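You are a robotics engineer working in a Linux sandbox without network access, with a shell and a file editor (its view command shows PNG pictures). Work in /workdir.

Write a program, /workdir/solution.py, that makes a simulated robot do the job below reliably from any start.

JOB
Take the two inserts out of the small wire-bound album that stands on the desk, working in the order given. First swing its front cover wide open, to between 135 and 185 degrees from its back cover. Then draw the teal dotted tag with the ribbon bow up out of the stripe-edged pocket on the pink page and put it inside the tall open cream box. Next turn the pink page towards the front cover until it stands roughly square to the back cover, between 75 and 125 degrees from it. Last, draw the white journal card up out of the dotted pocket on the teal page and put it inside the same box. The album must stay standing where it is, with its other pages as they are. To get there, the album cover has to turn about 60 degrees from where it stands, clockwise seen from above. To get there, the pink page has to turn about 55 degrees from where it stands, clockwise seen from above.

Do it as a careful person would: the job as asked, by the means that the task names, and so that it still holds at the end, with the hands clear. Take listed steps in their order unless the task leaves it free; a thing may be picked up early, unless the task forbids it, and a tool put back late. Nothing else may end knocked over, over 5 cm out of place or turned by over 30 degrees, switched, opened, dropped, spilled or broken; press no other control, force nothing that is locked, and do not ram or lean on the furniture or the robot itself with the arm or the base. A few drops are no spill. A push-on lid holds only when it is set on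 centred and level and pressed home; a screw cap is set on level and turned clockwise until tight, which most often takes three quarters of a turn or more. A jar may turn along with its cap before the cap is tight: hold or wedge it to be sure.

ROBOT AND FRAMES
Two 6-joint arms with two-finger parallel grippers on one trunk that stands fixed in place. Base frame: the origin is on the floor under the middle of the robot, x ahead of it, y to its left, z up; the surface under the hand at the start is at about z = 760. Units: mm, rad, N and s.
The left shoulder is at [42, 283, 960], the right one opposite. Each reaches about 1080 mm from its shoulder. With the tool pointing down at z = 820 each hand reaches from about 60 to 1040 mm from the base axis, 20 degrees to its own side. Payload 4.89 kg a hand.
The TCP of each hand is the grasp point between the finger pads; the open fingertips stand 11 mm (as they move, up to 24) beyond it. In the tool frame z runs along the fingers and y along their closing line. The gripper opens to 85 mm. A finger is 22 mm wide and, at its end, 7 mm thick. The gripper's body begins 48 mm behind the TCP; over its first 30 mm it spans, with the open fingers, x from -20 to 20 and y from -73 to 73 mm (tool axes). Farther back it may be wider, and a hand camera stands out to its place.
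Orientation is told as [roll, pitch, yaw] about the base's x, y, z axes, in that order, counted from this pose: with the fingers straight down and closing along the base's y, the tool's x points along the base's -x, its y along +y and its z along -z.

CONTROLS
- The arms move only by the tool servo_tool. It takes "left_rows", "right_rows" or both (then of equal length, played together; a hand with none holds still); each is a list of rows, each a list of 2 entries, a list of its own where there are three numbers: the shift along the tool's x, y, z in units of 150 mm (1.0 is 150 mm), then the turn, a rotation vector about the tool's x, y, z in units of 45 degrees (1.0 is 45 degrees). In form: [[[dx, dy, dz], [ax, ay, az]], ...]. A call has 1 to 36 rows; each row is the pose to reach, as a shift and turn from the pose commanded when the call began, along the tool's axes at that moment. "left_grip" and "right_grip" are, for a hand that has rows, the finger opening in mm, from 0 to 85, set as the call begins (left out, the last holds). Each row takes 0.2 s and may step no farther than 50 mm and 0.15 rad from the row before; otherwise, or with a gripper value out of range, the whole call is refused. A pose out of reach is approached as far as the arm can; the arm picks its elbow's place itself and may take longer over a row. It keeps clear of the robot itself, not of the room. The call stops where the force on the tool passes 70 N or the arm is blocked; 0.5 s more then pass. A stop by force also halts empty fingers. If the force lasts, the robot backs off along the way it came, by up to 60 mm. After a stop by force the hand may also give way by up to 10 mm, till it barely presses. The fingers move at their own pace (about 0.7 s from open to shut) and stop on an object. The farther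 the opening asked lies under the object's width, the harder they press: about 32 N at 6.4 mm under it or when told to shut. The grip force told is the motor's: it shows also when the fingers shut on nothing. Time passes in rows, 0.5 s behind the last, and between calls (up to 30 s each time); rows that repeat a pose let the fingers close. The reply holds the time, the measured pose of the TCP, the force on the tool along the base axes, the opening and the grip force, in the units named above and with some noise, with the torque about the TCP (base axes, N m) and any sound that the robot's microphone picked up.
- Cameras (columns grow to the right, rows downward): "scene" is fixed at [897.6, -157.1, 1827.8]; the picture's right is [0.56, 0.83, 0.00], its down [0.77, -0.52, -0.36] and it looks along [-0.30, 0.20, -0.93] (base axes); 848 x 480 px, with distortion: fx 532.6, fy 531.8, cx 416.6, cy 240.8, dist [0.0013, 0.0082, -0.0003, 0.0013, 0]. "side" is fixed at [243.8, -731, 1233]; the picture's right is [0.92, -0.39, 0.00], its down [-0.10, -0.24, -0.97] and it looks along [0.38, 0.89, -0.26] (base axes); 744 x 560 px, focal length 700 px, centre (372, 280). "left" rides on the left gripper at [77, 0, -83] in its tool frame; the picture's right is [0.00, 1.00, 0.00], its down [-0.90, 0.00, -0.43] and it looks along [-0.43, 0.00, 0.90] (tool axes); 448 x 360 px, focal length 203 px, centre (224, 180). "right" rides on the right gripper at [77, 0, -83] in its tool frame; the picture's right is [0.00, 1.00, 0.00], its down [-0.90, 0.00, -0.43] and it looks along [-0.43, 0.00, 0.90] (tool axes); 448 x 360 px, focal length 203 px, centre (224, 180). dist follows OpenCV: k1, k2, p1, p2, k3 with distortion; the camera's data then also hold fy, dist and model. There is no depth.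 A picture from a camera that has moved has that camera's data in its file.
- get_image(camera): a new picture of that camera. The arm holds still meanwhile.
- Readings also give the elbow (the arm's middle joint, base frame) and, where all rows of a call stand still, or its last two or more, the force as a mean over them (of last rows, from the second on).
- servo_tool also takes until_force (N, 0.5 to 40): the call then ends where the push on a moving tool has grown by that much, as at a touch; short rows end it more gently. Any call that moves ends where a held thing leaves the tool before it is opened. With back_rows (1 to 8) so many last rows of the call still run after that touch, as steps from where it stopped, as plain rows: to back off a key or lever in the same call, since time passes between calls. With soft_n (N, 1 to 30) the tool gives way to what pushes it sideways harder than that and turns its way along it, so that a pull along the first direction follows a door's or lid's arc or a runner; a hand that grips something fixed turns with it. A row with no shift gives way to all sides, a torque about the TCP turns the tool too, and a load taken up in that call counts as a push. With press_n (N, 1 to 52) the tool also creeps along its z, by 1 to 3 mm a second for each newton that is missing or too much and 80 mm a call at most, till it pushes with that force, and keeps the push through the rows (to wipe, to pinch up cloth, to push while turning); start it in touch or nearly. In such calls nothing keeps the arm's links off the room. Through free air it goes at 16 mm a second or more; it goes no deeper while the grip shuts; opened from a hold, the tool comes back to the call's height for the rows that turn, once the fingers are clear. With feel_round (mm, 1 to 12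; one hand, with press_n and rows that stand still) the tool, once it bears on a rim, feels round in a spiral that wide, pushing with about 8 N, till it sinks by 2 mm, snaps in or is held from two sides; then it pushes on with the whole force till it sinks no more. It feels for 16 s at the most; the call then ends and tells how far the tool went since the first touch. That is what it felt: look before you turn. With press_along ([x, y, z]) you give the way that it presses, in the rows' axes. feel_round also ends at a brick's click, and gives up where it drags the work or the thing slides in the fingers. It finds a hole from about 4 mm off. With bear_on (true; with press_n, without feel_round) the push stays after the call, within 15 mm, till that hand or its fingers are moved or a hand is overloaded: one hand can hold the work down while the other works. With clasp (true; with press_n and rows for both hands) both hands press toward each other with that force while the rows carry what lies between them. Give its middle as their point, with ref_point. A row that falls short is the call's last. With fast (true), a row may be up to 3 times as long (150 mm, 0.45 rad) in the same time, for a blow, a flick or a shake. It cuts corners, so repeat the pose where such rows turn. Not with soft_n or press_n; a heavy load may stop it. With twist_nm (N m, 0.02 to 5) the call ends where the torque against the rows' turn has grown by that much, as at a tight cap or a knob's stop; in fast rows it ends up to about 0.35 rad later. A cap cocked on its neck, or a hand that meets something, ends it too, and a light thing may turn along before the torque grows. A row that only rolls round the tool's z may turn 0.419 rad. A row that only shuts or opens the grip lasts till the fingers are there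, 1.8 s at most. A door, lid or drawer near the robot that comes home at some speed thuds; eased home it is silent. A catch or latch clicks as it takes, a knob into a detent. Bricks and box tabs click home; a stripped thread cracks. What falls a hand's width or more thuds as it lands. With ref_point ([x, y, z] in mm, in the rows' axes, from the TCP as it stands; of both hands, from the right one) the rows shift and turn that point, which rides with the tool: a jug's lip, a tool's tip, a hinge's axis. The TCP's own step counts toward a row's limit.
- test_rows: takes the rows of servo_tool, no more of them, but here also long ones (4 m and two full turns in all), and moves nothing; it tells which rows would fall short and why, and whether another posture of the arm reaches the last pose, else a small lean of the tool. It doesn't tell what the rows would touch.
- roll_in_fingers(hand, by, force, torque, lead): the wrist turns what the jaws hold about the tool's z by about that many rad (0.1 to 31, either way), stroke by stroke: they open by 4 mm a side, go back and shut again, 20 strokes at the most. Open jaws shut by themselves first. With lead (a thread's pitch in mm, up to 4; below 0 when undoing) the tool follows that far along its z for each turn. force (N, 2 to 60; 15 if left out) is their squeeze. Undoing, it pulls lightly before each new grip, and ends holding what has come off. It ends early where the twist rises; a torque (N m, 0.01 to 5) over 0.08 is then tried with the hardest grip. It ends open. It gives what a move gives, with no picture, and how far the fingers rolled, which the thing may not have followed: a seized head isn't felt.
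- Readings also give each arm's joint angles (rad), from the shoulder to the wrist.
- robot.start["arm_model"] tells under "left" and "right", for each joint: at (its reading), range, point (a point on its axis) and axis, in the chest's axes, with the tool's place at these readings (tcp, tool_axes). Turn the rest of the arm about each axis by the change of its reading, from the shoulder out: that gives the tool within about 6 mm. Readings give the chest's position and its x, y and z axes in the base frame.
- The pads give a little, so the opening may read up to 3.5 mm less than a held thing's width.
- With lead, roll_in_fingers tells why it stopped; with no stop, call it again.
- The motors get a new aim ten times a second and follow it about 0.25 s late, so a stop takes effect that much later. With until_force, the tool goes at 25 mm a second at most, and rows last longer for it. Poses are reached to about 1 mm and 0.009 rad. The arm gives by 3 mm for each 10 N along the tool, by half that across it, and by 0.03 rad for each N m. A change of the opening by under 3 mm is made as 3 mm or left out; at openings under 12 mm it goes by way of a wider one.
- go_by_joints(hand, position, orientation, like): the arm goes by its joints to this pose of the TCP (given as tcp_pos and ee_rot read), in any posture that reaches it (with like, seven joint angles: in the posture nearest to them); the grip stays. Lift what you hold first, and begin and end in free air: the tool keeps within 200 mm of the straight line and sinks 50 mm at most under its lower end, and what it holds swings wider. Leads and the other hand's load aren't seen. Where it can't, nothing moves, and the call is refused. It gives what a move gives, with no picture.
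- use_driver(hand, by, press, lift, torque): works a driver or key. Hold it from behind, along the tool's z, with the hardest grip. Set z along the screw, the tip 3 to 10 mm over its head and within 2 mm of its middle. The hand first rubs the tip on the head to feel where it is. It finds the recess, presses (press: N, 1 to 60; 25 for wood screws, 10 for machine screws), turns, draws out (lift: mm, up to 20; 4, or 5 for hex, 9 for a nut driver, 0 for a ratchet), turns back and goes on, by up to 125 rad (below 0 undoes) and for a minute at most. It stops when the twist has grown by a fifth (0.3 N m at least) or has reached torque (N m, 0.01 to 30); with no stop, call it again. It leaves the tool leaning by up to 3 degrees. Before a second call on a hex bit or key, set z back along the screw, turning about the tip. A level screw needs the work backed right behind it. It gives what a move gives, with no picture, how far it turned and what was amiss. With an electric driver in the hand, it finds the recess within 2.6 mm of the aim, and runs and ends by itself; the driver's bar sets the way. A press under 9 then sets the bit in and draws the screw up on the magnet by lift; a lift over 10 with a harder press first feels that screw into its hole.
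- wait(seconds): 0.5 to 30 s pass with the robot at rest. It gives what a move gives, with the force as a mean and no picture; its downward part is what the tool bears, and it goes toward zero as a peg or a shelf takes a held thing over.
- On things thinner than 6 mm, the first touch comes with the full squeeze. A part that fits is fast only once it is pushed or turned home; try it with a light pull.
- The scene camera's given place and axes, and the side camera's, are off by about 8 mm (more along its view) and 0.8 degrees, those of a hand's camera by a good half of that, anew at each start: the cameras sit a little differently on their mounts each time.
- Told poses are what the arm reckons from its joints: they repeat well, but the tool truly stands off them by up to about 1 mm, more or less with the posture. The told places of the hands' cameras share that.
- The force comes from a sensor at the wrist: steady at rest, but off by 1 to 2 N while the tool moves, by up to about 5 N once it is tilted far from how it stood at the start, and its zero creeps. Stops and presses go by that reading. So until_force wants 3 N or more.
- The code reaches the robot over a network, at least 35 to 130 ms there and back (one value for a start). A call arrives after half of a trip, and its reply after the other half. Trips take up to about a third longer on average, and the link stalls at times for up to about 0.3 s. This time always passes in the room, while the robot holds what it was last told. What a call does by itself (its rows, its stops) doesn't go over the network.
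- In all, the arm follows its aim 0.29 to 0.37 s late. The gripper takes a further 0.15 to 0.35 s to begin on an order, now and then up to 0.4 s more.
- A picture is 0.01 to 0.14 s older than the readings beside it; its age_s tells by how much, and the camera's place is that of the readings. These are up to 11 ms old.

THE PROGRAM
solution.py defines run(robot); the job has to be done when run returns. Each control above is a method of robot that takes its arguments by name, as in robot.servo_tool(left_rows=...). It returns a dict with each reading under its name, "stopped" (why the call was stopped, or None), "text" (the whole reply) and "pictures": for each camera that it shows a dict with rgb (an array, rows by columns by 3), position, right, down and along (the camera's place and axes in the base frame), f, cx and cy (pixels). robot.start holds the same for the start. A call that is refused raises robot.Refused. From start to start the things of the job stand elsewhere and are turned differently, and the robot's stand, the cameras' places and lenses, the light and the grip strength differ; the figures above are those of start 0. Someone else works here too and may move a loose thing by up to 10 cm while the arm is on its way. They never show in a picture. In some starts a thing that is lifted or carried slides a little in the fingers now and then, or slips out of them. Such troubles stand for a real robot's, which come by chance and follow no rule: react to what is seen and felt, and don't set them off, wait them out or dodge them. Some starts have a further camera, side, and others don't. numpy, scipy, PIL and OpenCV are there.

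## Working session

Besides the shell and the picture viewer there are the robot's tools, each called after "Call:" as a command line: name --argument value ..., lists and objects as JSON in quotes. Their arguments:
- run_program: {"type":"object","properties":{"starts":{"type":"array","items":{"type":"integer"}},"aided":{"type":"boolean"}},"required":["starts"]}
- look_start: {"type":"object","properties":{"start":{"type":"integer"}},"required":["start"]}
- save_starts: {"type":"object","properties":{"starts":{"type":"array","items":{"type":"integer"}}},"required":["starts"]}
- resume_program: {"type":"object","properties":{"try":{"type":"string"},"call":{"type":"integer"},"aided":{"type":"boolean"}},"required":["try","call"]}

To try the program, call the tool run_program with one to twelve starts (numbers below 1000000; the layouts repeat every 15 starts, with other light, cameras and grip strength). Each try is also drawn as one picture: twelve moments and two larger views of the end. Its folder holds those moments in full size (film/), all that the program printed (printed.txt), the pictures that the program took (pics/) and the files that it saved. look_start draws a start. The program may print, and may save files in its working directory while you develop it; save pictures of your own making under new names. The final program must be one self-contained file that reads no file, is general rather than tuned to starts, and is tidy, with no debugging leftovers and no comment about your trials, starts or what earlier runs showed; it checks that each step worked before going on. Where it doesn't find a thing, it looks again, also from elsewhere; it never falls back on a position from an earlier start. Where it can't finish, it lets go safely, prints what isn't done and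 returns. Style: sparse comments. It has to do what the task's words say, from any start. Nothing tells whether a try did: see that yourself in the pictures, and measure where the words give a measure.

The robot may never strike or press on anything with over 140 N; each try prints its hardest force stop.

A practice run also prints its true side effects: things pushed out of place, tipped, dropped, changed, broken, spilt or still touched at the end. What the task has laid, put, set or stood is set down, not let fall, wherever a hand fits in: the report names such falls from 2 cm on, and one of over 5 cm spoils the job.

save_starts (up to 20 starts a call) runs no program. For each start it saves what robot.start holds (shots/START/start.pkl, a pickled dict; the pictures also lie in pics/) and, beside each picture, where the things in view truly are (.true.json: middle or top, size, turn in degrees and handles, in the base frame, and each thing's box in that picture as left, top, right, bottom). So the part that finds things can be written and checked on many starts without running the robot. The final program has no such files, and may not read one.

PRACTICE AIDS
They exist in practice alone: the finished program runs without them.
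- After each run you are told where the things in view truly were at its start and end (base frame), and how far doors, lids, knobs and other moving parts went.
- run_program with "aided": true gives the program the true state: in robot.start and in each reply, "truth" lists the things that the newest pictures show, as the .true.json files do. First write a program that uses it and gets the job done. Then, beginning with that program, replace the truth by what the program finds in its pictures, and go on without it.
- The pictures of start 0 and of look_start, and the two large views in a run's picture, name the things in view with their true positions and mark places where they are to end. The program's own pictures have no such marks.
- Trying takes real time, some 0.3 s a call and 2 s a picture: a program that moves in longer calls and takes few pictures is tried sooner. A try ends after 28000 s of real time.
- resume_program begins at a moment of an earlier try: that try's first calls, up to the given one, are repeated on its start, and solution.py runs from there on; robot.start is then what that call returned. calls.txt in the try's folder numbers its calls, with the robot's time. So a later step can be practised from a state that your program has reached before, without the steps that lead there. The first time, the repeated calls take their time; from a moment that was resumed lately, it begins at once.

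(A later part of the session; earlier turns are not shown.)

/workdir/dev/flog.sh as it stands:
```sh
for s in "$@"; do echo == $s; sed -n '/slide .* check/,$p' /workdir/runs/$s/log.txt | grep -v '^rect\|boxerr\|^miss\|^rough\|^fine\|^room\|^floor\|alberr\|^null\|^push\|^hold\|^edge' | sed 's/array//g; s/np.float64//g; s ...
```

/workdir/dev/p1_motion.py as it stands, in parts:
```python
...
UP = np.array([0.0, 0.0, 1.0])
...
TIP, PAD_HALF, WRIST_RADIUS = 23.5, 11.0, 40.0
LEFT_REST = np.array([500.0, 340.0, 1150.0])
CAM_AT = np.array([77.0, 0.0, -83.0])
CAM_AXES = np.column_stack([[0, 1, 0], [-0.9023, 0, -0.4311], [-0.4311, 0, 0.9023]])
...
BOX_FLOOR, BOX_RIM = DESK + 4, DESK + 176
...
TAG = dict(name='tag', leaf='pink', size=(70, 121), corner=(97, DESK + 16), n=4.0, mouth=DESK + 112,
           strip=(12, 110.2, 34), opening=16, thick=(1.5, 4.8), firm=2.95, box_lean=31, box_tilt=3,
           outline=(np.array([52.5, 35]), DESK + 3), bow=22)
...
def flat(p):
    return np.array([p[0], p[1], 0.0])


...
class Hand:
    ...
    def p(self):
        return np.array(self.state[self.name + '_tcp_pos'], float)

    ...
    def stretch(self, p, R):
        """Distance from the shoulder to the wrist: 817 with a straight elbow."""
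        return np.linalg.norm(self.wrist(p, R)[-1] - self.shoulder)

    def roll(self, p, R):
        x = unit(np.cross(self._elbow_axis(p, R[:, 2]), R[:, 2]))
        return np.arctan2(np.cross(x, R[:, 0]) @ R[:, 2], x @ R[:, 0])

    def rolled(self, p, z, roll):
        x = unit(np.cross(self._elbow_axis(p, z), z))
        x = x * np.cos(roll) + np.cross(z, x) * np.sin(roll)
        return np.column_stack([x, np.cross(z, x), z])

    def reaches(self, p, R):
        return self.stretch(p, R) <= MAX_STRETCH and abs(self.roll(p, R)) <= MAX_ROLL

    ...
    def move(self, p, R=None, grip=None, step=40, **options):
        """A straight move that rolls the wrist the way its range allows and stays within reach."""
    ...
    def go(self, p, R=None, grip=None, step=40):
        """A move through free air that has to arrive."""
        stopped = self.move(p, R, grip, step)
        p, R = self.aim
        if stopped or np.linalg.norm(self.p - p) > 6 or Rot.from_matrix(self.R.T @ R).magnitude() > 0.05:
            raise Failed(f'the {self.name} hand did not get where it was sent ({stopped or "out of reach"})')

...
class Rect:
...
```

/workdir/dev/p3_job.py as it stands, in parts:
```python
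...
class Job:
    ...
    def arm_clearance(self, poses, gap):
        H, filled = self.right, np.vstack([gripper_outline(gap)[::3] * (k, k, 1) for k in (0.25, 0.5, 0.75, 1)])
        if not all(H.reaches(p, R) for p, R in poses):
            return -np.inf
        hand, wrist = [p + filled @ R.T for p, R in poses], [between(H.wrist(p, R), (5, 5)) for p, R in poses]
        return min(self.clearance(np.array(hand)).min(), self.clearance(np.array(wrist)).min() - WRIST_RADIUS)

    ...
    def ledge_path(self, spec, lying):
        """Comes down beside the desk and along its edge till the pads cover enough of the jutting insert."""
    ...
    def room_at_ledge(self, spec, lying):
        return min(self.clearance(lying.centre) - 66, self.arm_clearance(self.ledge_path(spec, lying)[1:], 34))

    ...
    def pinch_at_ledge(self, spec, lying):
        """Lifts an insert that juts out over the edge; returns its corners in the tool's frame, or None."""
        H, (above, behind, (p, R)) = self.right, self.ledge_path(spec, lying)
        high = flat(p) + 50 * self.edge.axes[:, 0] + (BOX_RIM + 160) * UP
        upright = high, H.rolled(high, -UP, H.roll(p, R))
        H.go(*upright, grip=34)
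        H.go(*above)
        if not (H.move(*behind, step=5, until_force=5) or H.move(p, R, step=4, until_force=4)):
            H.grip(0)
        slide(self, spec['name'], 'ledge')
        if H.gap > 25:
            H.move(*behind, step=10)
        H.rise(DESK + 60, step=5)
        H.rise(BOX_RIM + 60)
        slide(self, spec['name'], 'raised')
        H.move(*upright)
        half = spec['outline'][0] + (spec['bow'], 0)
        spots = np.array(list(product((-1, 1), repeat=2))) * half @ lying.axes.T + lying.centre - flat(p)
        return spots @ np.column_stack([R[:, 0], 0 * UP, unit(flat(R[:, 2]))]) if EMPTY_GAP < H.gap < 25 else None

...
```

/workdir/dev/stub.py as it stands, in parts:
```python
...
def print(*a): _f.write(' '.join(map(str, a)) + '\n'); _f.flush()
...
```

View /workdir/runs/061_start148/film.png

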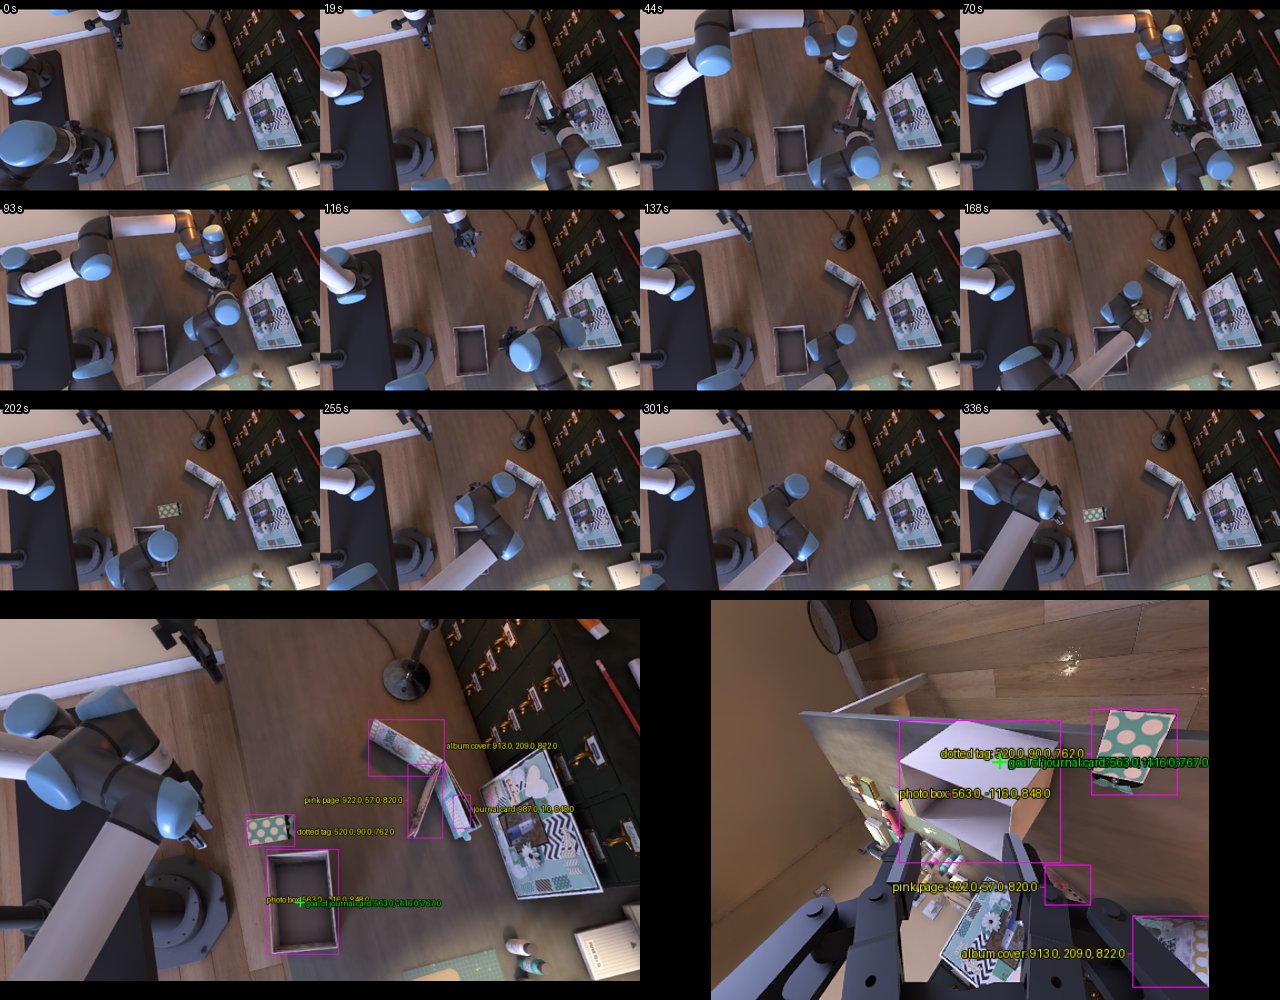

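```bash
cd /workdir; cat > /tmp/tail.py <<'E'

def run(robot):
    J = Job(robot); H = J.right
    J.edge = Rect(np.array([488., -130, 0]), 0)
    def test(p, R):
        p0, R0 = H.p, H.R
        r = robot.test_rows(right_rows=[[(R0.T @ (p - p0) / 150).tolist(), (Rot.from_matrix(R0.T @ R).as_rotvec() * 4 / np.pi).tolist()]])
        return r['text'][:230]
    for rest in (LEFT_REST, np.array([480, 620, 1200.])):
        J.left.move(rest); print('left', J.left.p)
        for y in (90, 130, 170):
            lying = Rect(np.array([509., y, 0]), 175)
            above, behind, (p, R) = J.ledge_path(TAG, lying)
            high = flat(p) + 50 * J.edge.axes[:, 0] + (BOX_RIM + 160) * UP
            H.move(high, H.rolled(high, -UP, H.roll(p, R)))
            print(y, p.round(), 'stretch', round(H.stretch(*behind)), round(H.stretch(*above)), '|', test(*above), '|', test(*behind))
E
cat dev/p1_motion.py dev/p2_eyes.py dev/p3_job.py dev/dbg.py /tmp/tail.py > solution.py
```

```text
(no output)
```

Call:
resume_program --try "061_start148" --call 162

```text
start 148: the program ran to its end; ended at 340 s after 20 calls; force stops 0; side effects: none; picture: runs/062_start148/film.png
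truly, at the start (base frame, mm): album cover middle [876.0, 135.0, 822.0], turned to 100.0 degrees (shut 0.0, open 194.0); dotted tag middle [940.0, 81.0, 840.0], turned -125.0 degrees; photo box middle [563.0, -116.0, 848.0], turned 82.0 degrees; pink page middle [925.0, 56.0, 820.0], turned to 45.0 degrees (shut 0.0, open 186.0); journal card middle [987.0, 1.0, 848.0], turned -86.0 degrees
truly, at the end (base frame, mm): album cover middle [913.0, 209.0, 822.0], turned to 148.4 degrees (shut 0.0, open 194.0); dotted tag middle [520.0, 90.0, 762.0], turned -94.0 degrees; photo box middle [563.0, -116.0, 848.0], turned 82.0 degrees; pink page middle [922.0, 57.0, 820.0], turned to 46.6 degrees (shut 0.0, open 186.0); journal card middle [987.0, 1.0, 848.0], turned -86.0 degrees
truly, parts that move: album cover turns from 0 (shut) to 194 (open) degrees: 100 at the start, 100 to 148.5 on the way, 148.4 at the end; pink page turns from 0 (shut) to 186 (open) degrees: 45 at the start, 45 to 46.6 on the way, 46.6 at the end; teal page turns from 0 (shut) to 182 (open) degrees: 6.8 at the start, 6.5 to 6.8 on the way, 6.5 at the end; gold dotted page turns from 0 (shut) to 178 (open) degrees: 3.2 at the start, 2.9 to 3.2 on the way, 2.9 at the end; clips drawer slides from 0 (shut) to 240 (open) mm: -0 at the start, -0 to -0 on the way, -0 at the end; gold drawer slides from 0 (shut) to 240 (open) mm: 0 at the start, 0 to 0 on the way, 0 at the end; twine drawer slides from 0 (shut) to 240 (open) mm: 0 at the start, 0 to 0 on the way, 0 at the end; brads drawer slides from 0 (shut) to 240 (open) mm: -0 at the start, -0 to -0 on the way, -0 at the end
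rt by 68.0 mm and 0.768 rad; no clear posture reaches the last pose from here; it does with the tool turned by [0.192, 0.017, 0.175] rad about the bas | right hand would fall short: row 1 (row 1: the arm would meet the other arm; short by 178.0 mm and 0.785 rad; another posture of the arm reaches the last pose)
130 [464. 164. 765.] stretch 842 862 | right hand would fall short: row 1 (row 1: the arm would meet the other arm; short by 82.0 mm and 0.908 rad; no clear posture reaches the last pose from here; it does with the tool turned by [0.384, 0.017, 0.349] rad about the bas | right hand would fall short: row 1 (row 1: the arm would meet the other arm; short by 233.0 mm and 1.012 rad; no clear posture reaches the last pose from here; it does with the tool turned by [0.489, 0.175, 0.0] rad about the base
170 [464. 204. 765.] stretch 880 900 | right hand would fall short: row 1 (row 1: the arm is stretched; short by 96.0 mm and 1.047 rad; no clear posture reaches the last pose from here) | right hand would fall short: row 1 (row 1: the arm would meet the other arm; short by 261.0 mm and 1.134 rad; no clear posture reaches the last pose from here; it does with the tool turned by [0.384, 0.017, 0.349] rad about the ba
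left [ 479.8  620.4 1199.9]
90 [464. 124. 765.] stretch 803 824 | right hand would fall short: row 1 (row 1: joint 3 at its end (1 is at the shoulder); short by 13.0 mm and 0.157 rad; no clear posture reaches the last pose from here; it does with the tool turned by [0.192, 0.017, 0.175] rad abou | every row is in reach
130 [464. 164. 765.] stretch 842 862 | right hand would fall short: row 1 (row 1: joint 3 at its end (1 is at the shoulder); short by 62.0 mm and 0.698 rad; no clear posture reaches the last pose from here; it does with the tool turned by [0.384, 0.017, 0.349] rad abou | right hand would fall short: row 1 (row 1: joint 3 at its end (1 is at the shoulder); short by 52.0 mm and 0.227 rad; no clear posture reaches the last pose from here; it does with the tool turned by [0.489, 0.175, 0.0] rad about 
170 [464. 204. 765.] stretch 880 900 | right hand would fall short: row 1 (row 1: joint 3 at its end (1 is at the shoulder); short by 93.0 mm and 1.012 rad; no clear posture reaches the last pose from here; it does with the tool turned by [0.384, 0.017, 0.349] rad abou | right hand would fall short: row 1 (row 1: joint 3 at its end (1 is at the shoulder); short by 157.0 mm and 0.663 rad; no clear posture reaches the last pose from here)
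```

```bash
cd /workdir; python - <<'E'
s=open('dev/p3_job.py').read()
def rep(a,b):
    global s
    assert s.count(a)==1,a
    s=s.replace(a,b)
rep("self.arm_clearance(self.ledge_path(spec, lying)[1:], 34))","self.arm_clearance(self.ledge_path(spec, lying), 34))")
rep("        H.go(*upright, grip=34)\n","        self.left.move(LEFT_ASIDE)\n        H.go(*upright, grip=34)\n")
rep("        H.move(*upright)\n","        H.move(*upright)\n        self.left.move(LEFT_REST)\n")
open('dev/p3_job.py','w').write(s)
s=open('dev/p1_motion.py').read()
rep("LEFT_REST = np.array([500.0, 340.0, 1150.0])\n","LEFT_REST, LEFT_ASIDE = np.array([[500.0, 340.0, 1150.0], [500.0, 560.0, 1200.0]])\n")
open('dev/p1_motion.py','w').write(s)
E
cat > /tmp/tail.py <<'E'

def run(robot):
    J = Job(robot); H = J.right
    def test(p, R):
        p0, R0 = H.p, H.R
        r = robot.test_rows(right_rows=[[(R0.T @ (p - p0) / 150).tolist(), (Rot.from_matrix(R0.T @ R).as_rotvec() * 4 / np.pi).tolist()]])
        return r['text'][:110]
    J.left.move(LEFT_ASIDE); print('left', J.left.p, J.state['left_elbow'])
    for ex in (388., 438., 488.):
        J.edge = Rect(np.array([ex, -130, 0]), 0)
        for y in range(200, 0, -10):
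            above, behind, (p, R) = path = J.ledge_path(TAG, Rect(np.array([ex + 20, y, 0]), 175))
            if all(H.reaches(*q) for q in path): break
        high = flat(p) + 50 * J.edge.axes[:, 0] + (BOX_RIM + 160) * UP
        H.move(high, H.rolled(high, -UP, H.roll(p, R)))
        print(y, p.round(), '|', test(*above), '|', test(*behind))
    pic = robot.get_image(camera='scene')
E
cat dev/p1_motion.py dev/p2_eyes.py dev/p3_job.py dev/dbg.py /tmp/tail.py > solution.py; python dev/t23.py >/dev/null
```

```text
(no output)
```

Call:
resume_program --try "061_start148" --call 162

```text
start 148: the program ran to its end; ended at 333 s after 11 calls; force stops 0; side effects: none; picture: runs/063_start148/film.png
truly, at the start (base frame, mm): album cover middle [876.0, 135.0, 822.0], turned to 100.0 degrees (shut 0.0, open 194.0); dotted tag middle [940.0, 81.0, 840.0], turned -125.0 degrees; photo box middle [563.0, -116.0, 848.0], turned 82.0 degrees; pink page middle [925.0, 56.0, 820.0], turned to 45.0 degrees (shut 0.0, open 186.0); journal card middle [987.0, 1.0, 848.0], turned -86.0 degrees
truly, at the end (base frame, mm): album cover middle [913.0, 209.0, 822.0], turned to 148.4 degrees (shut 0.0, open 194.0); dotted tag middle [520.0, 90.0, 762.0], turned -94.0 degrees; photo box middle [563.0, -116.0, 848.0], turned 82.0 degrees; pink page middle [922.0, 57.0, 820.0], turned to 46.6 degrees (shut 0.0, open 186.0); journal card middle [987.0, 1.0, 848.0], turned -86.0 degrees
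truly, parts that move: album cover turns from 0 (shut) to 194 (open) degrees: 100 at the start, 100 to 148.4 on the way, 148.4 at the end; pink page turns from 0 (shut) to 186 (open) degrees: 45 at the start, 45 to 46.6 on the way, 46.6 at the end
left [ 499.8  560.3 1199.7] [40.9, 385.0, 1383.0]
100 [364. 136. 765.] | every row is in reach | right hand would fall short: row 1 (row 1: the arm would meet the other arm; short by 71.0 mm and 0.297 rad; n
80 [414. 116. 765.] | every row is in reach | every row is in reach
70 [464. 106. 765.] | every row is in reach | every row is in reach
```

View /workdir/pics/m.png

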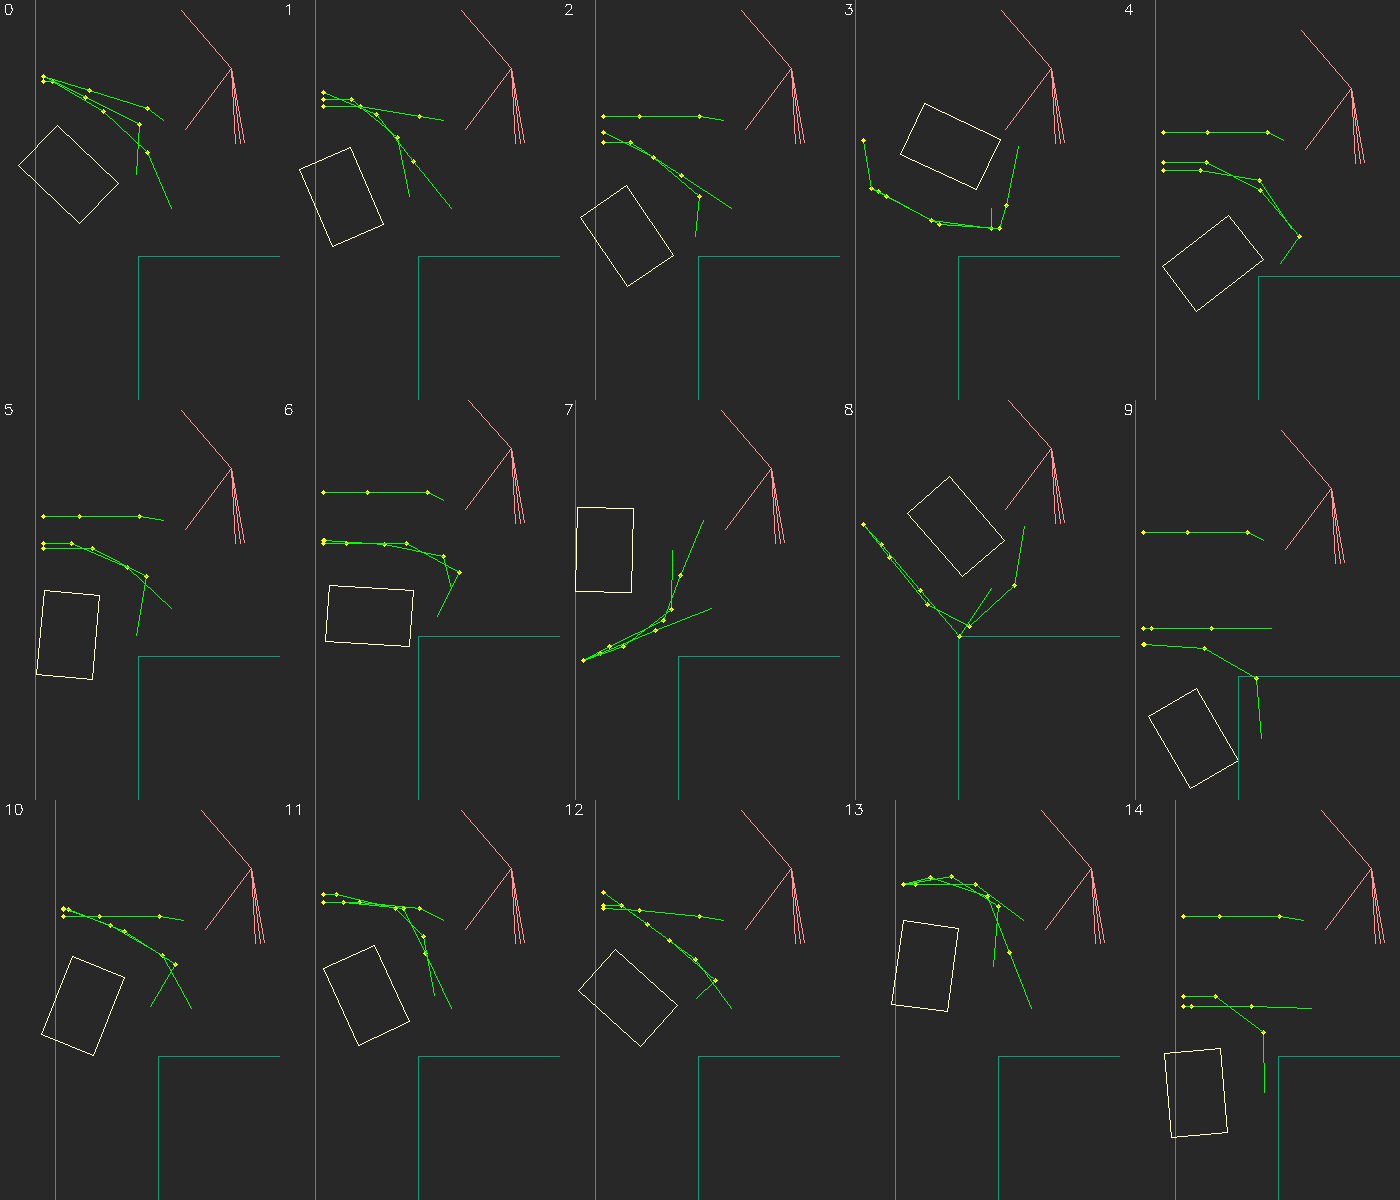

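```bash
cd /workdir; (cat dev/p1_motion.py dev/p2_eyes.py dev/p3_job.py dev/dbg.py dev/drop.py; echo "WHICH = CARD") > solution.py; python -m py_compile solution.py; echo ok
```

```text
ok
```

Call:
run_program --starts '[150,153,157,159,163]' --aided true

```text
start 150: the program ran to its end; ended at 506 s after 246 calls; force stops 0; side effects: none; picture: runs/064_start150/film.png
truly, at the start (base frame, mm): album cover middle [826.0, 135.0, 822.0], turned to 100.0 degrees (shut 0.0, open 194.0); dotted tag middle [890.0, 81.0, 840.0], turned -125.0 degrees; photo box middle [521.0, -136.0, 848.0], turned 136.0 degrees; pink page middle [875.0, 56.0, 820.0], turned to 45.0 degrees (shut 0.0, open 186.0); journal card middle [937.0, 1.0, 848.0], turned -86.0 degrees
truly, at the end (base frame, mm): album cover middle [867.0, 213.0, 822.0], turned to 151.9 degrees (shut 0.0, open 194.0); dotted tag middle [487.0, -116.0, 766.0], turned 55.0 degrees; photo box middle [521.0, -136.0, 848.0], turned 136.0 degrees; pink page middle [835.0, 131.0, 820.0], turned to 101.0 degrees (shut 0.0, open 186.0); journal card middle [540.0, -184.0, 766.0], turned 46.0 degrees; scrapbook layout middle [1055.0, -85.0, 913.0], turned -90.0 degrees; teal page middle [937.0, 32.0, 823.0], turned to 6.4 degrees (shut 0.0, open 182.0); gold dotted page middle [946.0, 34.0, 826.0], turned to 2.5 degrees (shut 0.0, open 178.0); scrapbook album middle [944.0, 38.0, 822.0], turned -89.0 degrees; lid middle [996.0, -340.0, 856.0], turned -112.0 degrees; glue stick middle [1160.0, -60.0, 1231.0], turned -90.0 degrees; glue stick cap middle [1160.0, -60.0, 1271.0], turned -90.0 degrees; pencil middle [1150.0, 80.0, 1194.0], turned -84.0 degrees; white paint bottle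 middle [996.0, -340.0, 810.0], turned -112.0 degrees; buttons drawer middle [1221.0, -152.0, 1109.0], slid to 0.0 (shut 0.0, open 240.0); lid middle [1012.0, -386.0, 856.0], turned -80.0 degrees
truly, parts that move: album cover turns from 0 (shut) to 194 (open) degrees: 100 at the start, 100 to 152 on the way, 151.9 at the end; pink page turns from 0 (shut) to 186 (open) degrees: 45 at the start, 45 to 101 on the way, 101 at the end; teal page turns from 0 (shut) to 182 (open) degrees: 6.8 at the start, 6.4 to 6.8 on the way, 6.4 at the end; gold dotted page turns from 0 (shut) to 178 (open) degrees: 3.2 at the start, 2.5 to 3.2 on the way, 2.5 at the end; clips drawer slides from 0 (shut) to 240 (open) mm: -0 at the start, -0 to -0 on the way, -0 at the end; gold drawer slides from 0 (shut) to 240 (open) mm: 0 at the start, 0 to 0 on the way, 0 at the end; twine drawer slides from 0 (shut) to 240 (open) mm: 0 at the start, 0 to 0 on the way, 0 at the end; brads drawer slides from 0 (shut) to 240 (open) mm: -0 at the start, -0 to -0 on the way, -0 at the end
drop after 371 of 549

start 153: the program ran to its end; ended at 270 s after 145 calls; force stops 0; side effects: journal card was dropped, not set down; journal card was let fall 22 cm into its place; picture: runs/064_start153/film.png
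truly, at the start (base frame, mm): album cover middle [776.0, 135.0, 822.0], turned to 100.0 degrees (shut 0.0, open 194.0); dotted tag middle [840.0, 80.0, 840.0], turned -125.0 degrees; photo box middle [626.0, -67.0, 848.0], turned 155.0 degrees; pink page middle [825.0, 55.0, 820.0], turned to 45.0 degrees (shut 0.0, open 186.0); journal card middle [887.0, 1.0, 848.0], turned -86.0 degrees; lamp shade middle [900.0, 434.0, 1289.0], turned to 0.0 degrees (shut 0.0, open 360.0); metal table lamp middle [900.0, 434.0, 1081.0], turned -90.0 degrees
truly, at the end (base frame, mm): album cover middle [812.0, 209.0, 822.0], turned to 148.8 degrees (shut 0.0, open 194.0); dotted tag middle [601.0, -31.0, 765.0], turned -128.0 degrees; photo box middle [626.0, -67.0, 848.0], turned 155.0 degrees; pink page middle [785.0, 128.0, 820.0], turned to 99.7 degrees (shut 0.0, open 186.0); journal card middle [668.0, -70.0, 766.0], turned -105.0 degrees; scrapbook layout middle [1005.0, -85.0, 913.0], turned -90.0 degrees; teal page middle [886.0, 31.0, 823.0], turned to 6.6 degrees (shut 0.0, open 182.0); gold dotted page middle [896.0, 34.0, 826.0], turned to 2.4 degrees (shut 0.0, open 178.0); scrapbook album middle [894.0, 38.0, 822.0], turned -89.0 degrees; lid middle [946.0, -340.0, 856.0], turned -112.0 degrees; glue stick middle [1110.0, -60.0, 1231.0], turned -90.0 degrees; glue stick cap middle [1110.0, -60.0, 1271.0], turned -90.0 degrees; pencil middle [1100.0, 80.0, 1194.0], turned -84.0 degrees; white paint bottle middle [946.0, -340.0, 810.0], turned -112.0 degrees; buttons drawer middle [1171.0, -152.0, 1109.0], slid to 0.0 (shut 0.0, open 240.0); lid middle [962.0, -386.0, 856.0], turned -80.0 degrees
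truly, parts that move: album cover turns from 0 (shut) to 194 (open) degrees: 100 at the start, 100 to 149.3 on the way, 148.8 at the end; pink page turns from 0 (shut) to 186 (open) degrees: 45 at the start, 44.7 to 99.7 on the way, 99.7 at the end; lamp shade turns from 0 (shut) to 360 (open) degrees: 0 at the start, 0 to 0 on the way, 0 at the end; teal page turns from 0 (shut) to 182 (open) degrees: 6.8 at the start, 6.3 to 6.9 on the way, 6.6 at the end; gold dotted page turns from 0 (shut) to 178 (open) degrees: 3.2 at the start, 2.4 to 3.2 on the way, 2.4 at the end; gold drawer slides from 0 (shut) to 240 (open) mm: 0 at the start, 0 to 0 on the way, 0 at the end; buttons drawer slides from 0 (shut) to 240 (open) mm: 0 at the start, 0 to 0 on the way, 0 at the end; clips drawer slides from 0 (shut) to 240 (open) mm: -0 at the start, -0 to -0 on the way, -0 at the end
drop after 286 of 354
The card slipped out of the fingers over the box and does not lie beside it.

start 157: the program ran to its end; ended at 593 s after 285 calls; force stops 0; side effects: none; picture: runs/064_start157/film.png
truly, at the start (base frame, mm): album cover middle [776.0, 135.0, 822.0], turned to 100.0 degrees (shut 0.0, open 194.0); dotted tag middle [840.0, 80.0, 840.0], turned -125.0 degrees; photo box middle [461.0, -75.0, 848.0], turned 89.0 degrees; pink page middle [825.0, 55.0, 820.0], turned to 45.0 degrees (shut 0.0, open 186.0); journal card middle [887.0, 1.0, 848.0], turned -86.0 degrees; lamp shade middle [900.0, 434.0, 1289.0], turned to 0.0 degrees (shut 0.0, open 360.0); metal table lamp middle [900.0, 434.0, 1081.0], turned -90.0 degrees
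truly, at the end (base frame, mm): album cover middle [813.0, 209.0, 822.0], turned to 148.9 degrees (shut 0.0, open 194.0); dotted tag middle [443.0, -37.0, 766.0], turned 8.0 degrees; photo box middle [461.0, -75.0, 848.0], turned 89.0 degrees; pink page middle [786.0, 130.0, 820.0], turned to 100.5 degrees (shut 0.0, open 186.0); journal card middle [457.0, -32.0, 766.0], turned -91.0 degrees; scrapbook layout middle [1005.0, -85.0, 913.0], turned -90.0 degrees; teal page middle [885.0, 31.0, 823.0], turned to 7.4 degrees (shut 0.0, open 182.0); gold dotted page middle [897.0, 34.0, 826.0], turned to 2.4 degrees (shut 0.0, open 178.0); scrapbook album middle [894.0, 38.0, 822.0], turned -90.0 degrees; glue stick middle [1110.0, -60.0, 1231.0], turned -90.0 degrees; white paint bottle middle [946.0, -340.0, 810.0], turned -112.0 degrees; buttons drawer middle [1171.0, -152.0, 1109.0], slid to 0.0 (shut 0.0, open 240.0); lid middle [962.0, -386.0, 856.0], turned -80.0 degrees; brads drawer middle [1171.0, -152.0, 1009.0], slid to -0.0 (shut 0.0, open 240.0); gold drawer middle [1171.0, 10.0, 1109.0], slid to 0.0 (shut 0.0, open 240.0); blank chipboard tag middle [738.0, -390.0, 764.0], turned -87.0 degrees
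truly, parts that move: album cover turns from 0 (shut) to 194 (open) degrees: 100 at the start, 100 to 149 on the way, 148.9 at the end; pink page turns from 0 (shut) to 186 (open) degrees: 45 at the start, 45 to 100.5 on the way, 100.5 at the end; lamp shade turns from 0 (shut) to 360 (open) degrees: 0 at the start, 0 to 0 on the way, 0 at the end; teal page turns from 0 (shut) to 182 (open) degrees: 6.8 at the start, 6.5 to 7.5 on the way, 7.4 at the end; gold dotted page turns from 0 (shut) to 178 (open) degrees: 3.2 at the start, 2.4 to 3.2 on the way, 2.4 at the end; gold drawer slides from 0 (shut) to 240 (open) mm: 0 at the start, 0 to 0 on the way, 0 at the end; buttons drawer slides from 0 (shut) to 240 (open) mm: 0 at the start, 0 to 0 on the way, 0 at the end; clips drawer slides from 0 (shut) to 240 (open) mm: -0 at the start, -0 to -0 on the way, -0 at the end
drop after 254 of 554

start 159: the program ran to its end; ended at 613 s after 299 calls; force stops 0; side effects: none; picture: runs/064_start159/film.png
truly, at the start (base frame, mm): album cover middle [776.0, 85.0, 822.0], turned to 100.0 degrees (shut 0.0, open 194.0); dotted tag middle [840.0, 30.0, 840.0], turned -125.0 degrees; photo box middle [534.0, -546.0, 848.0], turned 120.0 degrees; pink page middle [825.0, 5.0, 820.0], turned to 45.0 degrees (shut 0.0, open 186.0); journal card middle [887.0, -49.0, 848.0], turned -86.0 degrees
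truly, at the end (base frame, mm): album cover middle [814.0, 160.0, 822.0], turned to 150.1 degrees (shut 0.0, open 194.0); dotted tag middle [517.0, -513.0, 765.0], turned -159.0 degrees; photo box middle [534.0, -546.0, 848.0], turned 120.0 degrees; pink page middle [785.0, 81.0, 820.0], turned to 101.3 degrees (shut 0.0, open 186.0); journal card middle [511.0, -562.0, 808.0], turned 41.0 degrees; scrapbook layout middle [1005.0, -135.0, 913.0], turned -90.0 degrees; teal page middle [886.0, -19.0, 823.0], turned to 6.7 degrees (shut 0.0, open 182.0); gold dotted page middle [896.0, -16.0, 826.0], turned to 2.4 degrees (shut 0.0, open 178.0); scrapbook album middle [894.0, -12.0, 822.0], turned -89.0 degrees; glue stick middle [1110.0, -110.0, 1231.0], turned -90.0 degrees; lid middle [946.0, -390.0, 856.0], turned -112.0 degrees; pencil middle [1100.0, 30.0, 1194.0], turned -84.0 degrees; glue stick cap middle [1110.0, -110.0, 1271.0], turned -90.0 degrees; white paint bottle middle [946.0, -390.0, 810.0], turned -112.0 degrees; buttons drawer middle [1171.0, -202.0, 1109.0], slid to 0.0 (shut 0.0, open 240.0); lamp shade middle [900.0, 384.0, 1289.0], turned to 0.0 degrees (shut 0.0, open 360.0)
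truly, parts that move: album cover turns from 0 (shut) to 194 (open) degrees: 100 at the start, 100 to 150.2 on the way, 150.1 at the end; pink page turns from 0 (shut) to 186 (open) degrees: 45 at the start, 44.8 to 101.3 on the way, 101.3 at the end; lamp shade turns from 0 (shut) to 360 (open) degrees: 0 at the start, 0 to 0 on the way, 0 at the end; teal page turns from 0 (shut) to 182 (open) degrees: 6.8 at the start, 6.3 to 6.8 on the way, 6.7 at the end; gold dotted page turns from 0 (shut) to 178 (open) degrees: 3.2 at the start, 2.4 to 3.2 on the way, 2.4 at the end; gold drawer slides from 0 (shut) to 240 (open) mm: 0 at the start, 0 to 0 on the way, 0 at the end; clips drawer slides from 0 (shut) to 240 (open) mm: -0 at the start, -0 to -0 on the way, -0 at the end; twine drawer slides from 0 (shut) to 240 (open) mm: 0 at the start, 0 to 0 on the way, 0 at the end
drop after 274 of 653

start 163: the program ran to its end; ended at 519 s after 263 calls; force stops 0; side effects: none; picture: runs/064_start163/film.png
truly, at the start (base frame, mm): album cover middle [876.0, 135.0, 822.0], turned to 100.0 degrees (shut 0.0, open 194.0); dotted tag middle [940.0, 80.0, 840.0], turned -125.0 degrees; photo box middle [563.0, -116.0, 848.0], turned 82.0 degrees; pink page middle [925.0, 55.0, 820.0], turned to 45.0 degrees (shut 0.0, open 186.0); journal card middle [987.0, 1.0, 848.0], turned -86.0 degrees
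truly, at the end (base frame, mm): album cover middle [914.0, 210.0, 822.0], turned to 151.0 degrees (shut 0.0, open 194.0); dotted tag middle [558.0, -77.0, 766.0], turned 1.0 degrees; photo box middle [563.0, -116.0, 848.0], turned 82.0 degrees; pink page middle [885.0, 130.0, 820.0], turned to 101.4 degrees (shut 0.0, open 186.0); journal card middle [594.0, -73.0, 766.0], turned 172.0 degrees; scrapbook layout middle [1105.0, -85.0, 913.0], turned -90.0 degrees; teal page middle [986.0, 31.0, 823.0], turned to 7.7 degrees (shut 0.0, open 182.0); gold dotted page middle [996.0, 34.0, 826.0], turned to 3.1 degrees (shut 0.0, open 178.0); scrapbook album middle [995.0, 38.0, 822.0], turned -89.0 degrees; lid middle [1046.0, -340.0, 856.0], turned -112.0 degrees; glue stick middle [1210.0, -60.0, 1231.0], turned -90.0 degrees; blank chipboard tag middle [838.0, -390.0, 764.0], turned -87.0 degrees; white paint bottle middle [1046.0, -340.0, 810.0], turned -112.0 degrees; glue stick cap middle [1210.0, -60.0, 1271.0], turned -90.0 degrees; lid middle [1062.0, -386.0, 856.0], turned -80.0 degrees; pencil middle [1200.0, 80.0, 1194.0], turned -84.0 degrees
truly, parts that move: album cover turns from 0 (shut) to 194 (open) degrees: 100 at the start, 100 to 151 on the way, 151 at the end; pink page turns from 0 (shut) to 186 (open) degrees: 45 at the start, 45 to 101.4 on the way, 101.4 at the end; teal page turns from 0 (shut) to 182 (open) degrees: 6.8 at the start, 6.4 to 15 on the way, 7.7 at the end; gold dotted page turns from 0 (shut) to 178 (open) degrees: 3.2 at the start, 2.6 to 3.2 on the way, 3.1 at the end; clips drawer slides from 0 (shut) to 240 (open) mm: -0 at the start, -0 to -0 on the way, -0 at the end; gold drawer slides from 0 (shut) to 240 (open) mm: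 0 at the start, 0 to 0 on the way, 0 at the end; twine drawer slides from 0 (shut) to 240 (open) mm: 0 at the start, 0 to 0 on the way, 0 at the end; brads drawer slides from 0 (shut) to 240 (open) mm: -0 at the start, -0 to -0 on the way, -0 at the end
drop after 243 of 531
```

```bash
cd /workdir; cp dev/good_040.py solution.py; for s in 150 153 157 159 163; do echo == $s $(grep -c '^drag' runs/064_start$s/log.txt); sed -n '/slide card lifted/,$p' runs/064_start$s/log.txt | grep -v '^rect\|boxerr\|^rough\|^fine\|alberr\|touch \[.*\] \[\|   end\|^drag' | sed 's/array//g; s/np.float64//g; s/[][()]//g; s/  */ /g' | cut -c1-140| head -22; done
```

```text
== 150 7
 slide card lifted t 229.8 -25. 0. 43. foot 876.0 tilt 53 z 970.4 gap 1.2 1.4, -1.5, -0.7 
room 9.9 roll -0.47
room 9.9 roll -0.47
 slide card check t 239.2 -110. -84. 290. foot 760.0 tilt 90 z 1069.7 gap 0.0 0.4, -0.7, -0.6 
edge 441. -130. -0.25 0.25
 near 654. -80. found 742., -90., 120.0 true 742.0, -91.0, 761.0 29.0 90 box 521. -135. t 261.4
 near 630. 10. found 705., -53., 117.5 true 704.0, -53.0, 761.0 29.0 90 box 521. -135. t 285.2
 near 592. 46. found 677., -25., 116.0 true 677.0, -26.0, 761.0 27.0 90 box 521. -135. t 312.0
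 near 563. 72. found 618., 29., 113.5 true 618.0, 28.0, 761.0 23.0 90 box 521. -135. t 337.6
 near 522. 90. found 572., 62., 113.5 true 572.0, 61.0, 761.0 23.0 90 box 521. -135. t 360.8
 near 459. 90. found 504., 81., 116.5 true 504.0, 80.0, 761.0 27.0 90 box 521. -135. t 384.3
 near 460. 90. found 474., 89., 116.0 true 473.0, 87.0, 761.0 27.0 90 box 521. -135. t 407.8
 near 460. 89. found 462., 89., 116.5 true 461.0, 88.0, 761.0 27.0 90 box 521. -135. t 430.8
 slide card ledge t 455.0 -31. -7. 40. foot 760.0 tilt 92 z 766.8 gap 6.4 -2.3, 0.8, 4.3 
 slide card raised t 460.3 -30. 0. 44. foot 968.0 tilt 108 z 996.0 gap 1.2 -2.0, 0.4, -2.0 
room 9.3 roll -0.43
room 9.3 roll -0.44
floor 18.3 0.5 -0.1 0.3
floor 18.3 -0.4 -0.7 3. 
 slide card check t 487.9 -30. 0. 45. foot 765.0 tilt 167 z 866.8 gap 1.2 -0.6, -1.2, 3.0 
 album t 502.2 926.9 131.1 280.7 6. 100.7 151.8 2.3
== 153 0
 slide card lifted t 219.9 -24. 0. 41. foot 876.0 tilt 51 z 970.7 gap 1.2 -2.3, -2.7, -0.3 
room 9.9 roll 2.36
room 9.9 roll 2.36
 slide card check t 226.8 -149. -21. 270. foot 764.0 tilt 89 z 1070.8 gap 0.0 -1.0, -1.3, 0.3 
edge 390. -130. 0.0 0.48
 near 716. -96. found None true 668.0, -70.0, 766.0 -105.0 89 box 628. -68. t 259.4
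 album t 266.5 876.5 129.2 280.8 6.4 99.5 148.8 2.3
== 157 9
 slide card lifted t 222.0 -25. 0. 40. foot 875.0 tilt 48 z 970.2 gap 1.3 0.6, -1.9, -2.7 
room 10.0 roll 0.44
room 10.0 roll 0.44
 slide card check t 229.6 -107. -128. 278. foot 760.0 tilt 90 z 1072.2 gap 0.0 0.4, -0.8, -0.8 
edge 388. -130. -0.25 0.36
 near 730. -59. found 650., -11., 7.5 true 652.0, -12.0, 761.0 -81.0 90 box 459. -75. t 253.1
 near 635. -160. found 647., -61., 8.0 true 648.0, -62.0, 761.0 -81.0 90 box 460. -75. t 277.8
 near 630. -210. found 639., -165., 17.0 true 640.0, -166.0, 761.0 -73.0 90 box 459. -75. t 300.5
 near 607. -251. found 575., -253., 17.0 true 577.0, -254.0, 761.0 -72.0 90 box 459. -75. t 324.6
 near 452. -338. found 543., -279., 17.0 true 544.0, -279.0, 761.0 -72.0 90 box 459. -75. t 351.6
 near 417. -361. found 503., -306., 16.0 true 505.0, -307.0, 761.0 -75.0 90 box 460. -75. t 377.7
 near 404. -370. found 461., -336., 15.5 true 462.0, -337.0, 761.0 -76.0 90 box 459. -75. t 403.9
 near 404. -370. found 432., -355., 14.5 true 433.0, -356.0, 761.0 -76.0 90 box 460. -75. t 428.7
 near 404. -370. found 414., -366., 14.5 true 415.0, -367.0, 761.0 -76.0 90 box 460. -75. t 453.9
 near 404. -370. found 403., -370., 14.5 true 404.0, -370.0, 761.0 -76.0 90 box 459. -75. t 479.1
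 slide card ledge t 500.9 -29. 17. 94. foot 760.0 tilt 90 z 806.1 gap 0.0 0.4, -1.5, -1.4 
 slide card raised t 504.8 -30. 197. 153. foot 760.0 tilt 90 z 995.9 gap 0.0 0.4, -1.4, -2.2 
 near 404. -370. found 403., -369., 12.5 true 404.0, -370.0, 761.0 -76.0 90 box 459. -75. t 517.4
 slide card ledge t 542.0 -29. -9. 44. foot 760.0 tilt 90 z 766.2 gap 6.3 -1.3, -0.9, 3.9 
 slide card raised t 547.2 -29. -0. 45. foot 968.0 tilt 88 z 995.9 gap 1.3 0.2, -1.6, -2.1 
room 9.2 roll 0.43
room 9.2 roll 0.44
== 159 9
 slide card lifted t 259.4 -25. 0. 44. foot 876.0 tilt 55 z 970.5 gap 1.2 -1.0, -1.4, 1.1 
room 9.9 roll 2.05
room 9.9 roll 2.05
 slide card check t 266.7 -193. 84. 239. foot 760.0 tilt 90 z 1071.9 gap 0.0 -0.3, -0.8, 1.3 
edge 390. -130. 0.0 0.38
 near 760. -245. found 804., -191., 168.0 true 805.0, -193.0, 761.0 -103.0 90 box 533. -545. t 291.0
 near 654. -191. found 758., -190., 167.5 true 758.0, -192.0, 761.0 -103.0 90 box 533. -545. t 330.4
 near 608. -190. found 715., -190., 165.5 true 715.0, -192.0, 761.0 -104.0 90 box 534. -545. t 357.8
 near 565. -190. found 634., -189., 164.5 true 633.0, -191.0, 761.0 -106.0 90 box 534. -546. t 383.8
 near 484. -189. found 596., -189., 164.5 true 596.0, -190.0, 761.0 -106.0 90 box 534. -545. t 410.3
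 near 446. -189. found 564., -188., 164.5 true 564.0, -190.0, 761.0 -106.0 90 box 533. -545. t 437.5
 near 414. -188. found 511., -186., 162.5 true 510.0, -188.0, 761.0 -106.0 90 box 533. -545. t 464.0
 near 407. -186. found 451., -185., 162.0 true 451.0, -187.0, 761.0 -107.0 90 box 534. -546. t 487.9
 near 407. -185. found 419., -185., 163.5 true 419.0, -187.0, 761.0 -107.0 90 box 534. -546. t 512.6
 near 407. -185. found 409., -185., 163.0 true 409.0, -187.0, 761.0 -107.0 90 box 534. -545. t 537.3
 slide card ledge t 561.4 -35. -5. 19. foot 760.0 tilt 90 z 769.1 gap 4.3 -4.8, 1.1, 19.5 
 slide card raised t 566.6 -34. -0. 19. foot 973.0 tilt 100 z 995.6 gap 1.2 -0.7, -2.6, 0.1 
room 9.3 roll 2.03
room 9.3 roll 2.03
floor 10.1 -0.5 0.3 0.1
floor 10.1 -0.3 0.7 2.7
 slide card check t 596.8 -34. 0. 18. foot 766.0 tilt 140 z 849.7 gap 1.2 0.3, 0.3, 3.5 
== 163 7
 slide card lifted t 232.2 -24. -0. 42. foot 877.0 tilt 50 z 971.2 gap 1.3 -1.2, 1.5, 2.4 
room 10.0 roll 0.44
room 10.0 roll 0.44
 slide card check t 239.3 -117. -112. 280. foot 760.0 tilt 90 z 1071.0 gap 0.0 -0.6, 0.5, 1.8 
edge 490. -130. 0.25 0.37
 near 818. -81. found 754., -18., 172.5 true 752.0, -19.0, 761.0 -99.0 90 box 565. -116. t 262.6
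 near 689. 91. found 725., 39., 170.0 true 723.0, 38.0, 761.0 -99.0 90 box 564. -116. t 290.2
 near 669. 91. found 693., 74., 170.5 true 691.0, 73.0, 761.0 -100.0 90 box 564. -116. t 311.3
 near 544. 87. found 633., 81., 169.5 true 631.0, 80.0, 761.0 -100.0 90 box 565. -116. t 337.1
 near 505. 90. found 585., 86., 171.5 true 583.0, 85.0, 761.0 -99.0 90 box 564. -117. t 360.7
 near 505. 90. found 546., 88., 171.5 true 545.0, 88.0, 761.0 -100.0 90 box 565. -117. t 382.5
 near 505. 90. found 517., 91., 171.5 true 515.0, 90.0, 761.0 -99.0 90 box 564. -116. t 406.1
 near 505. 91. found 506., 90., 172.0 true 505.0, 90.0, 761.0 -99.0 90 box 564. -116. t 429.6
 slide card ledge t 453.4 -40. -4. 20. foot 760.0 tilt 90 z 770.2 gap 3.6 -1.6, 0.8, 14.7 
 slide card raised t 458.3 -41. -0. 24. foot 971.0 tilt 80 z 996.3 gap 1.3 0.2, 1.4, -2.2 
room 9.1 roll 0.42
room 9.1 roll 0.42
floor 20.3 0.1 0.1 0.3
floor 20.3 -1. 0.4 2.9
 slide card check t 484.1 -41. 1. 28. foot 765.0 tilt 36 z 860.4 gap 1.3 -1.5, -0.6, 2.9 
 album t 497.1 977.6 130.5 280.9 14.2 100.6 150. 2.4
push teal narrow False lean 25 roll 1.57 width 36.0
```

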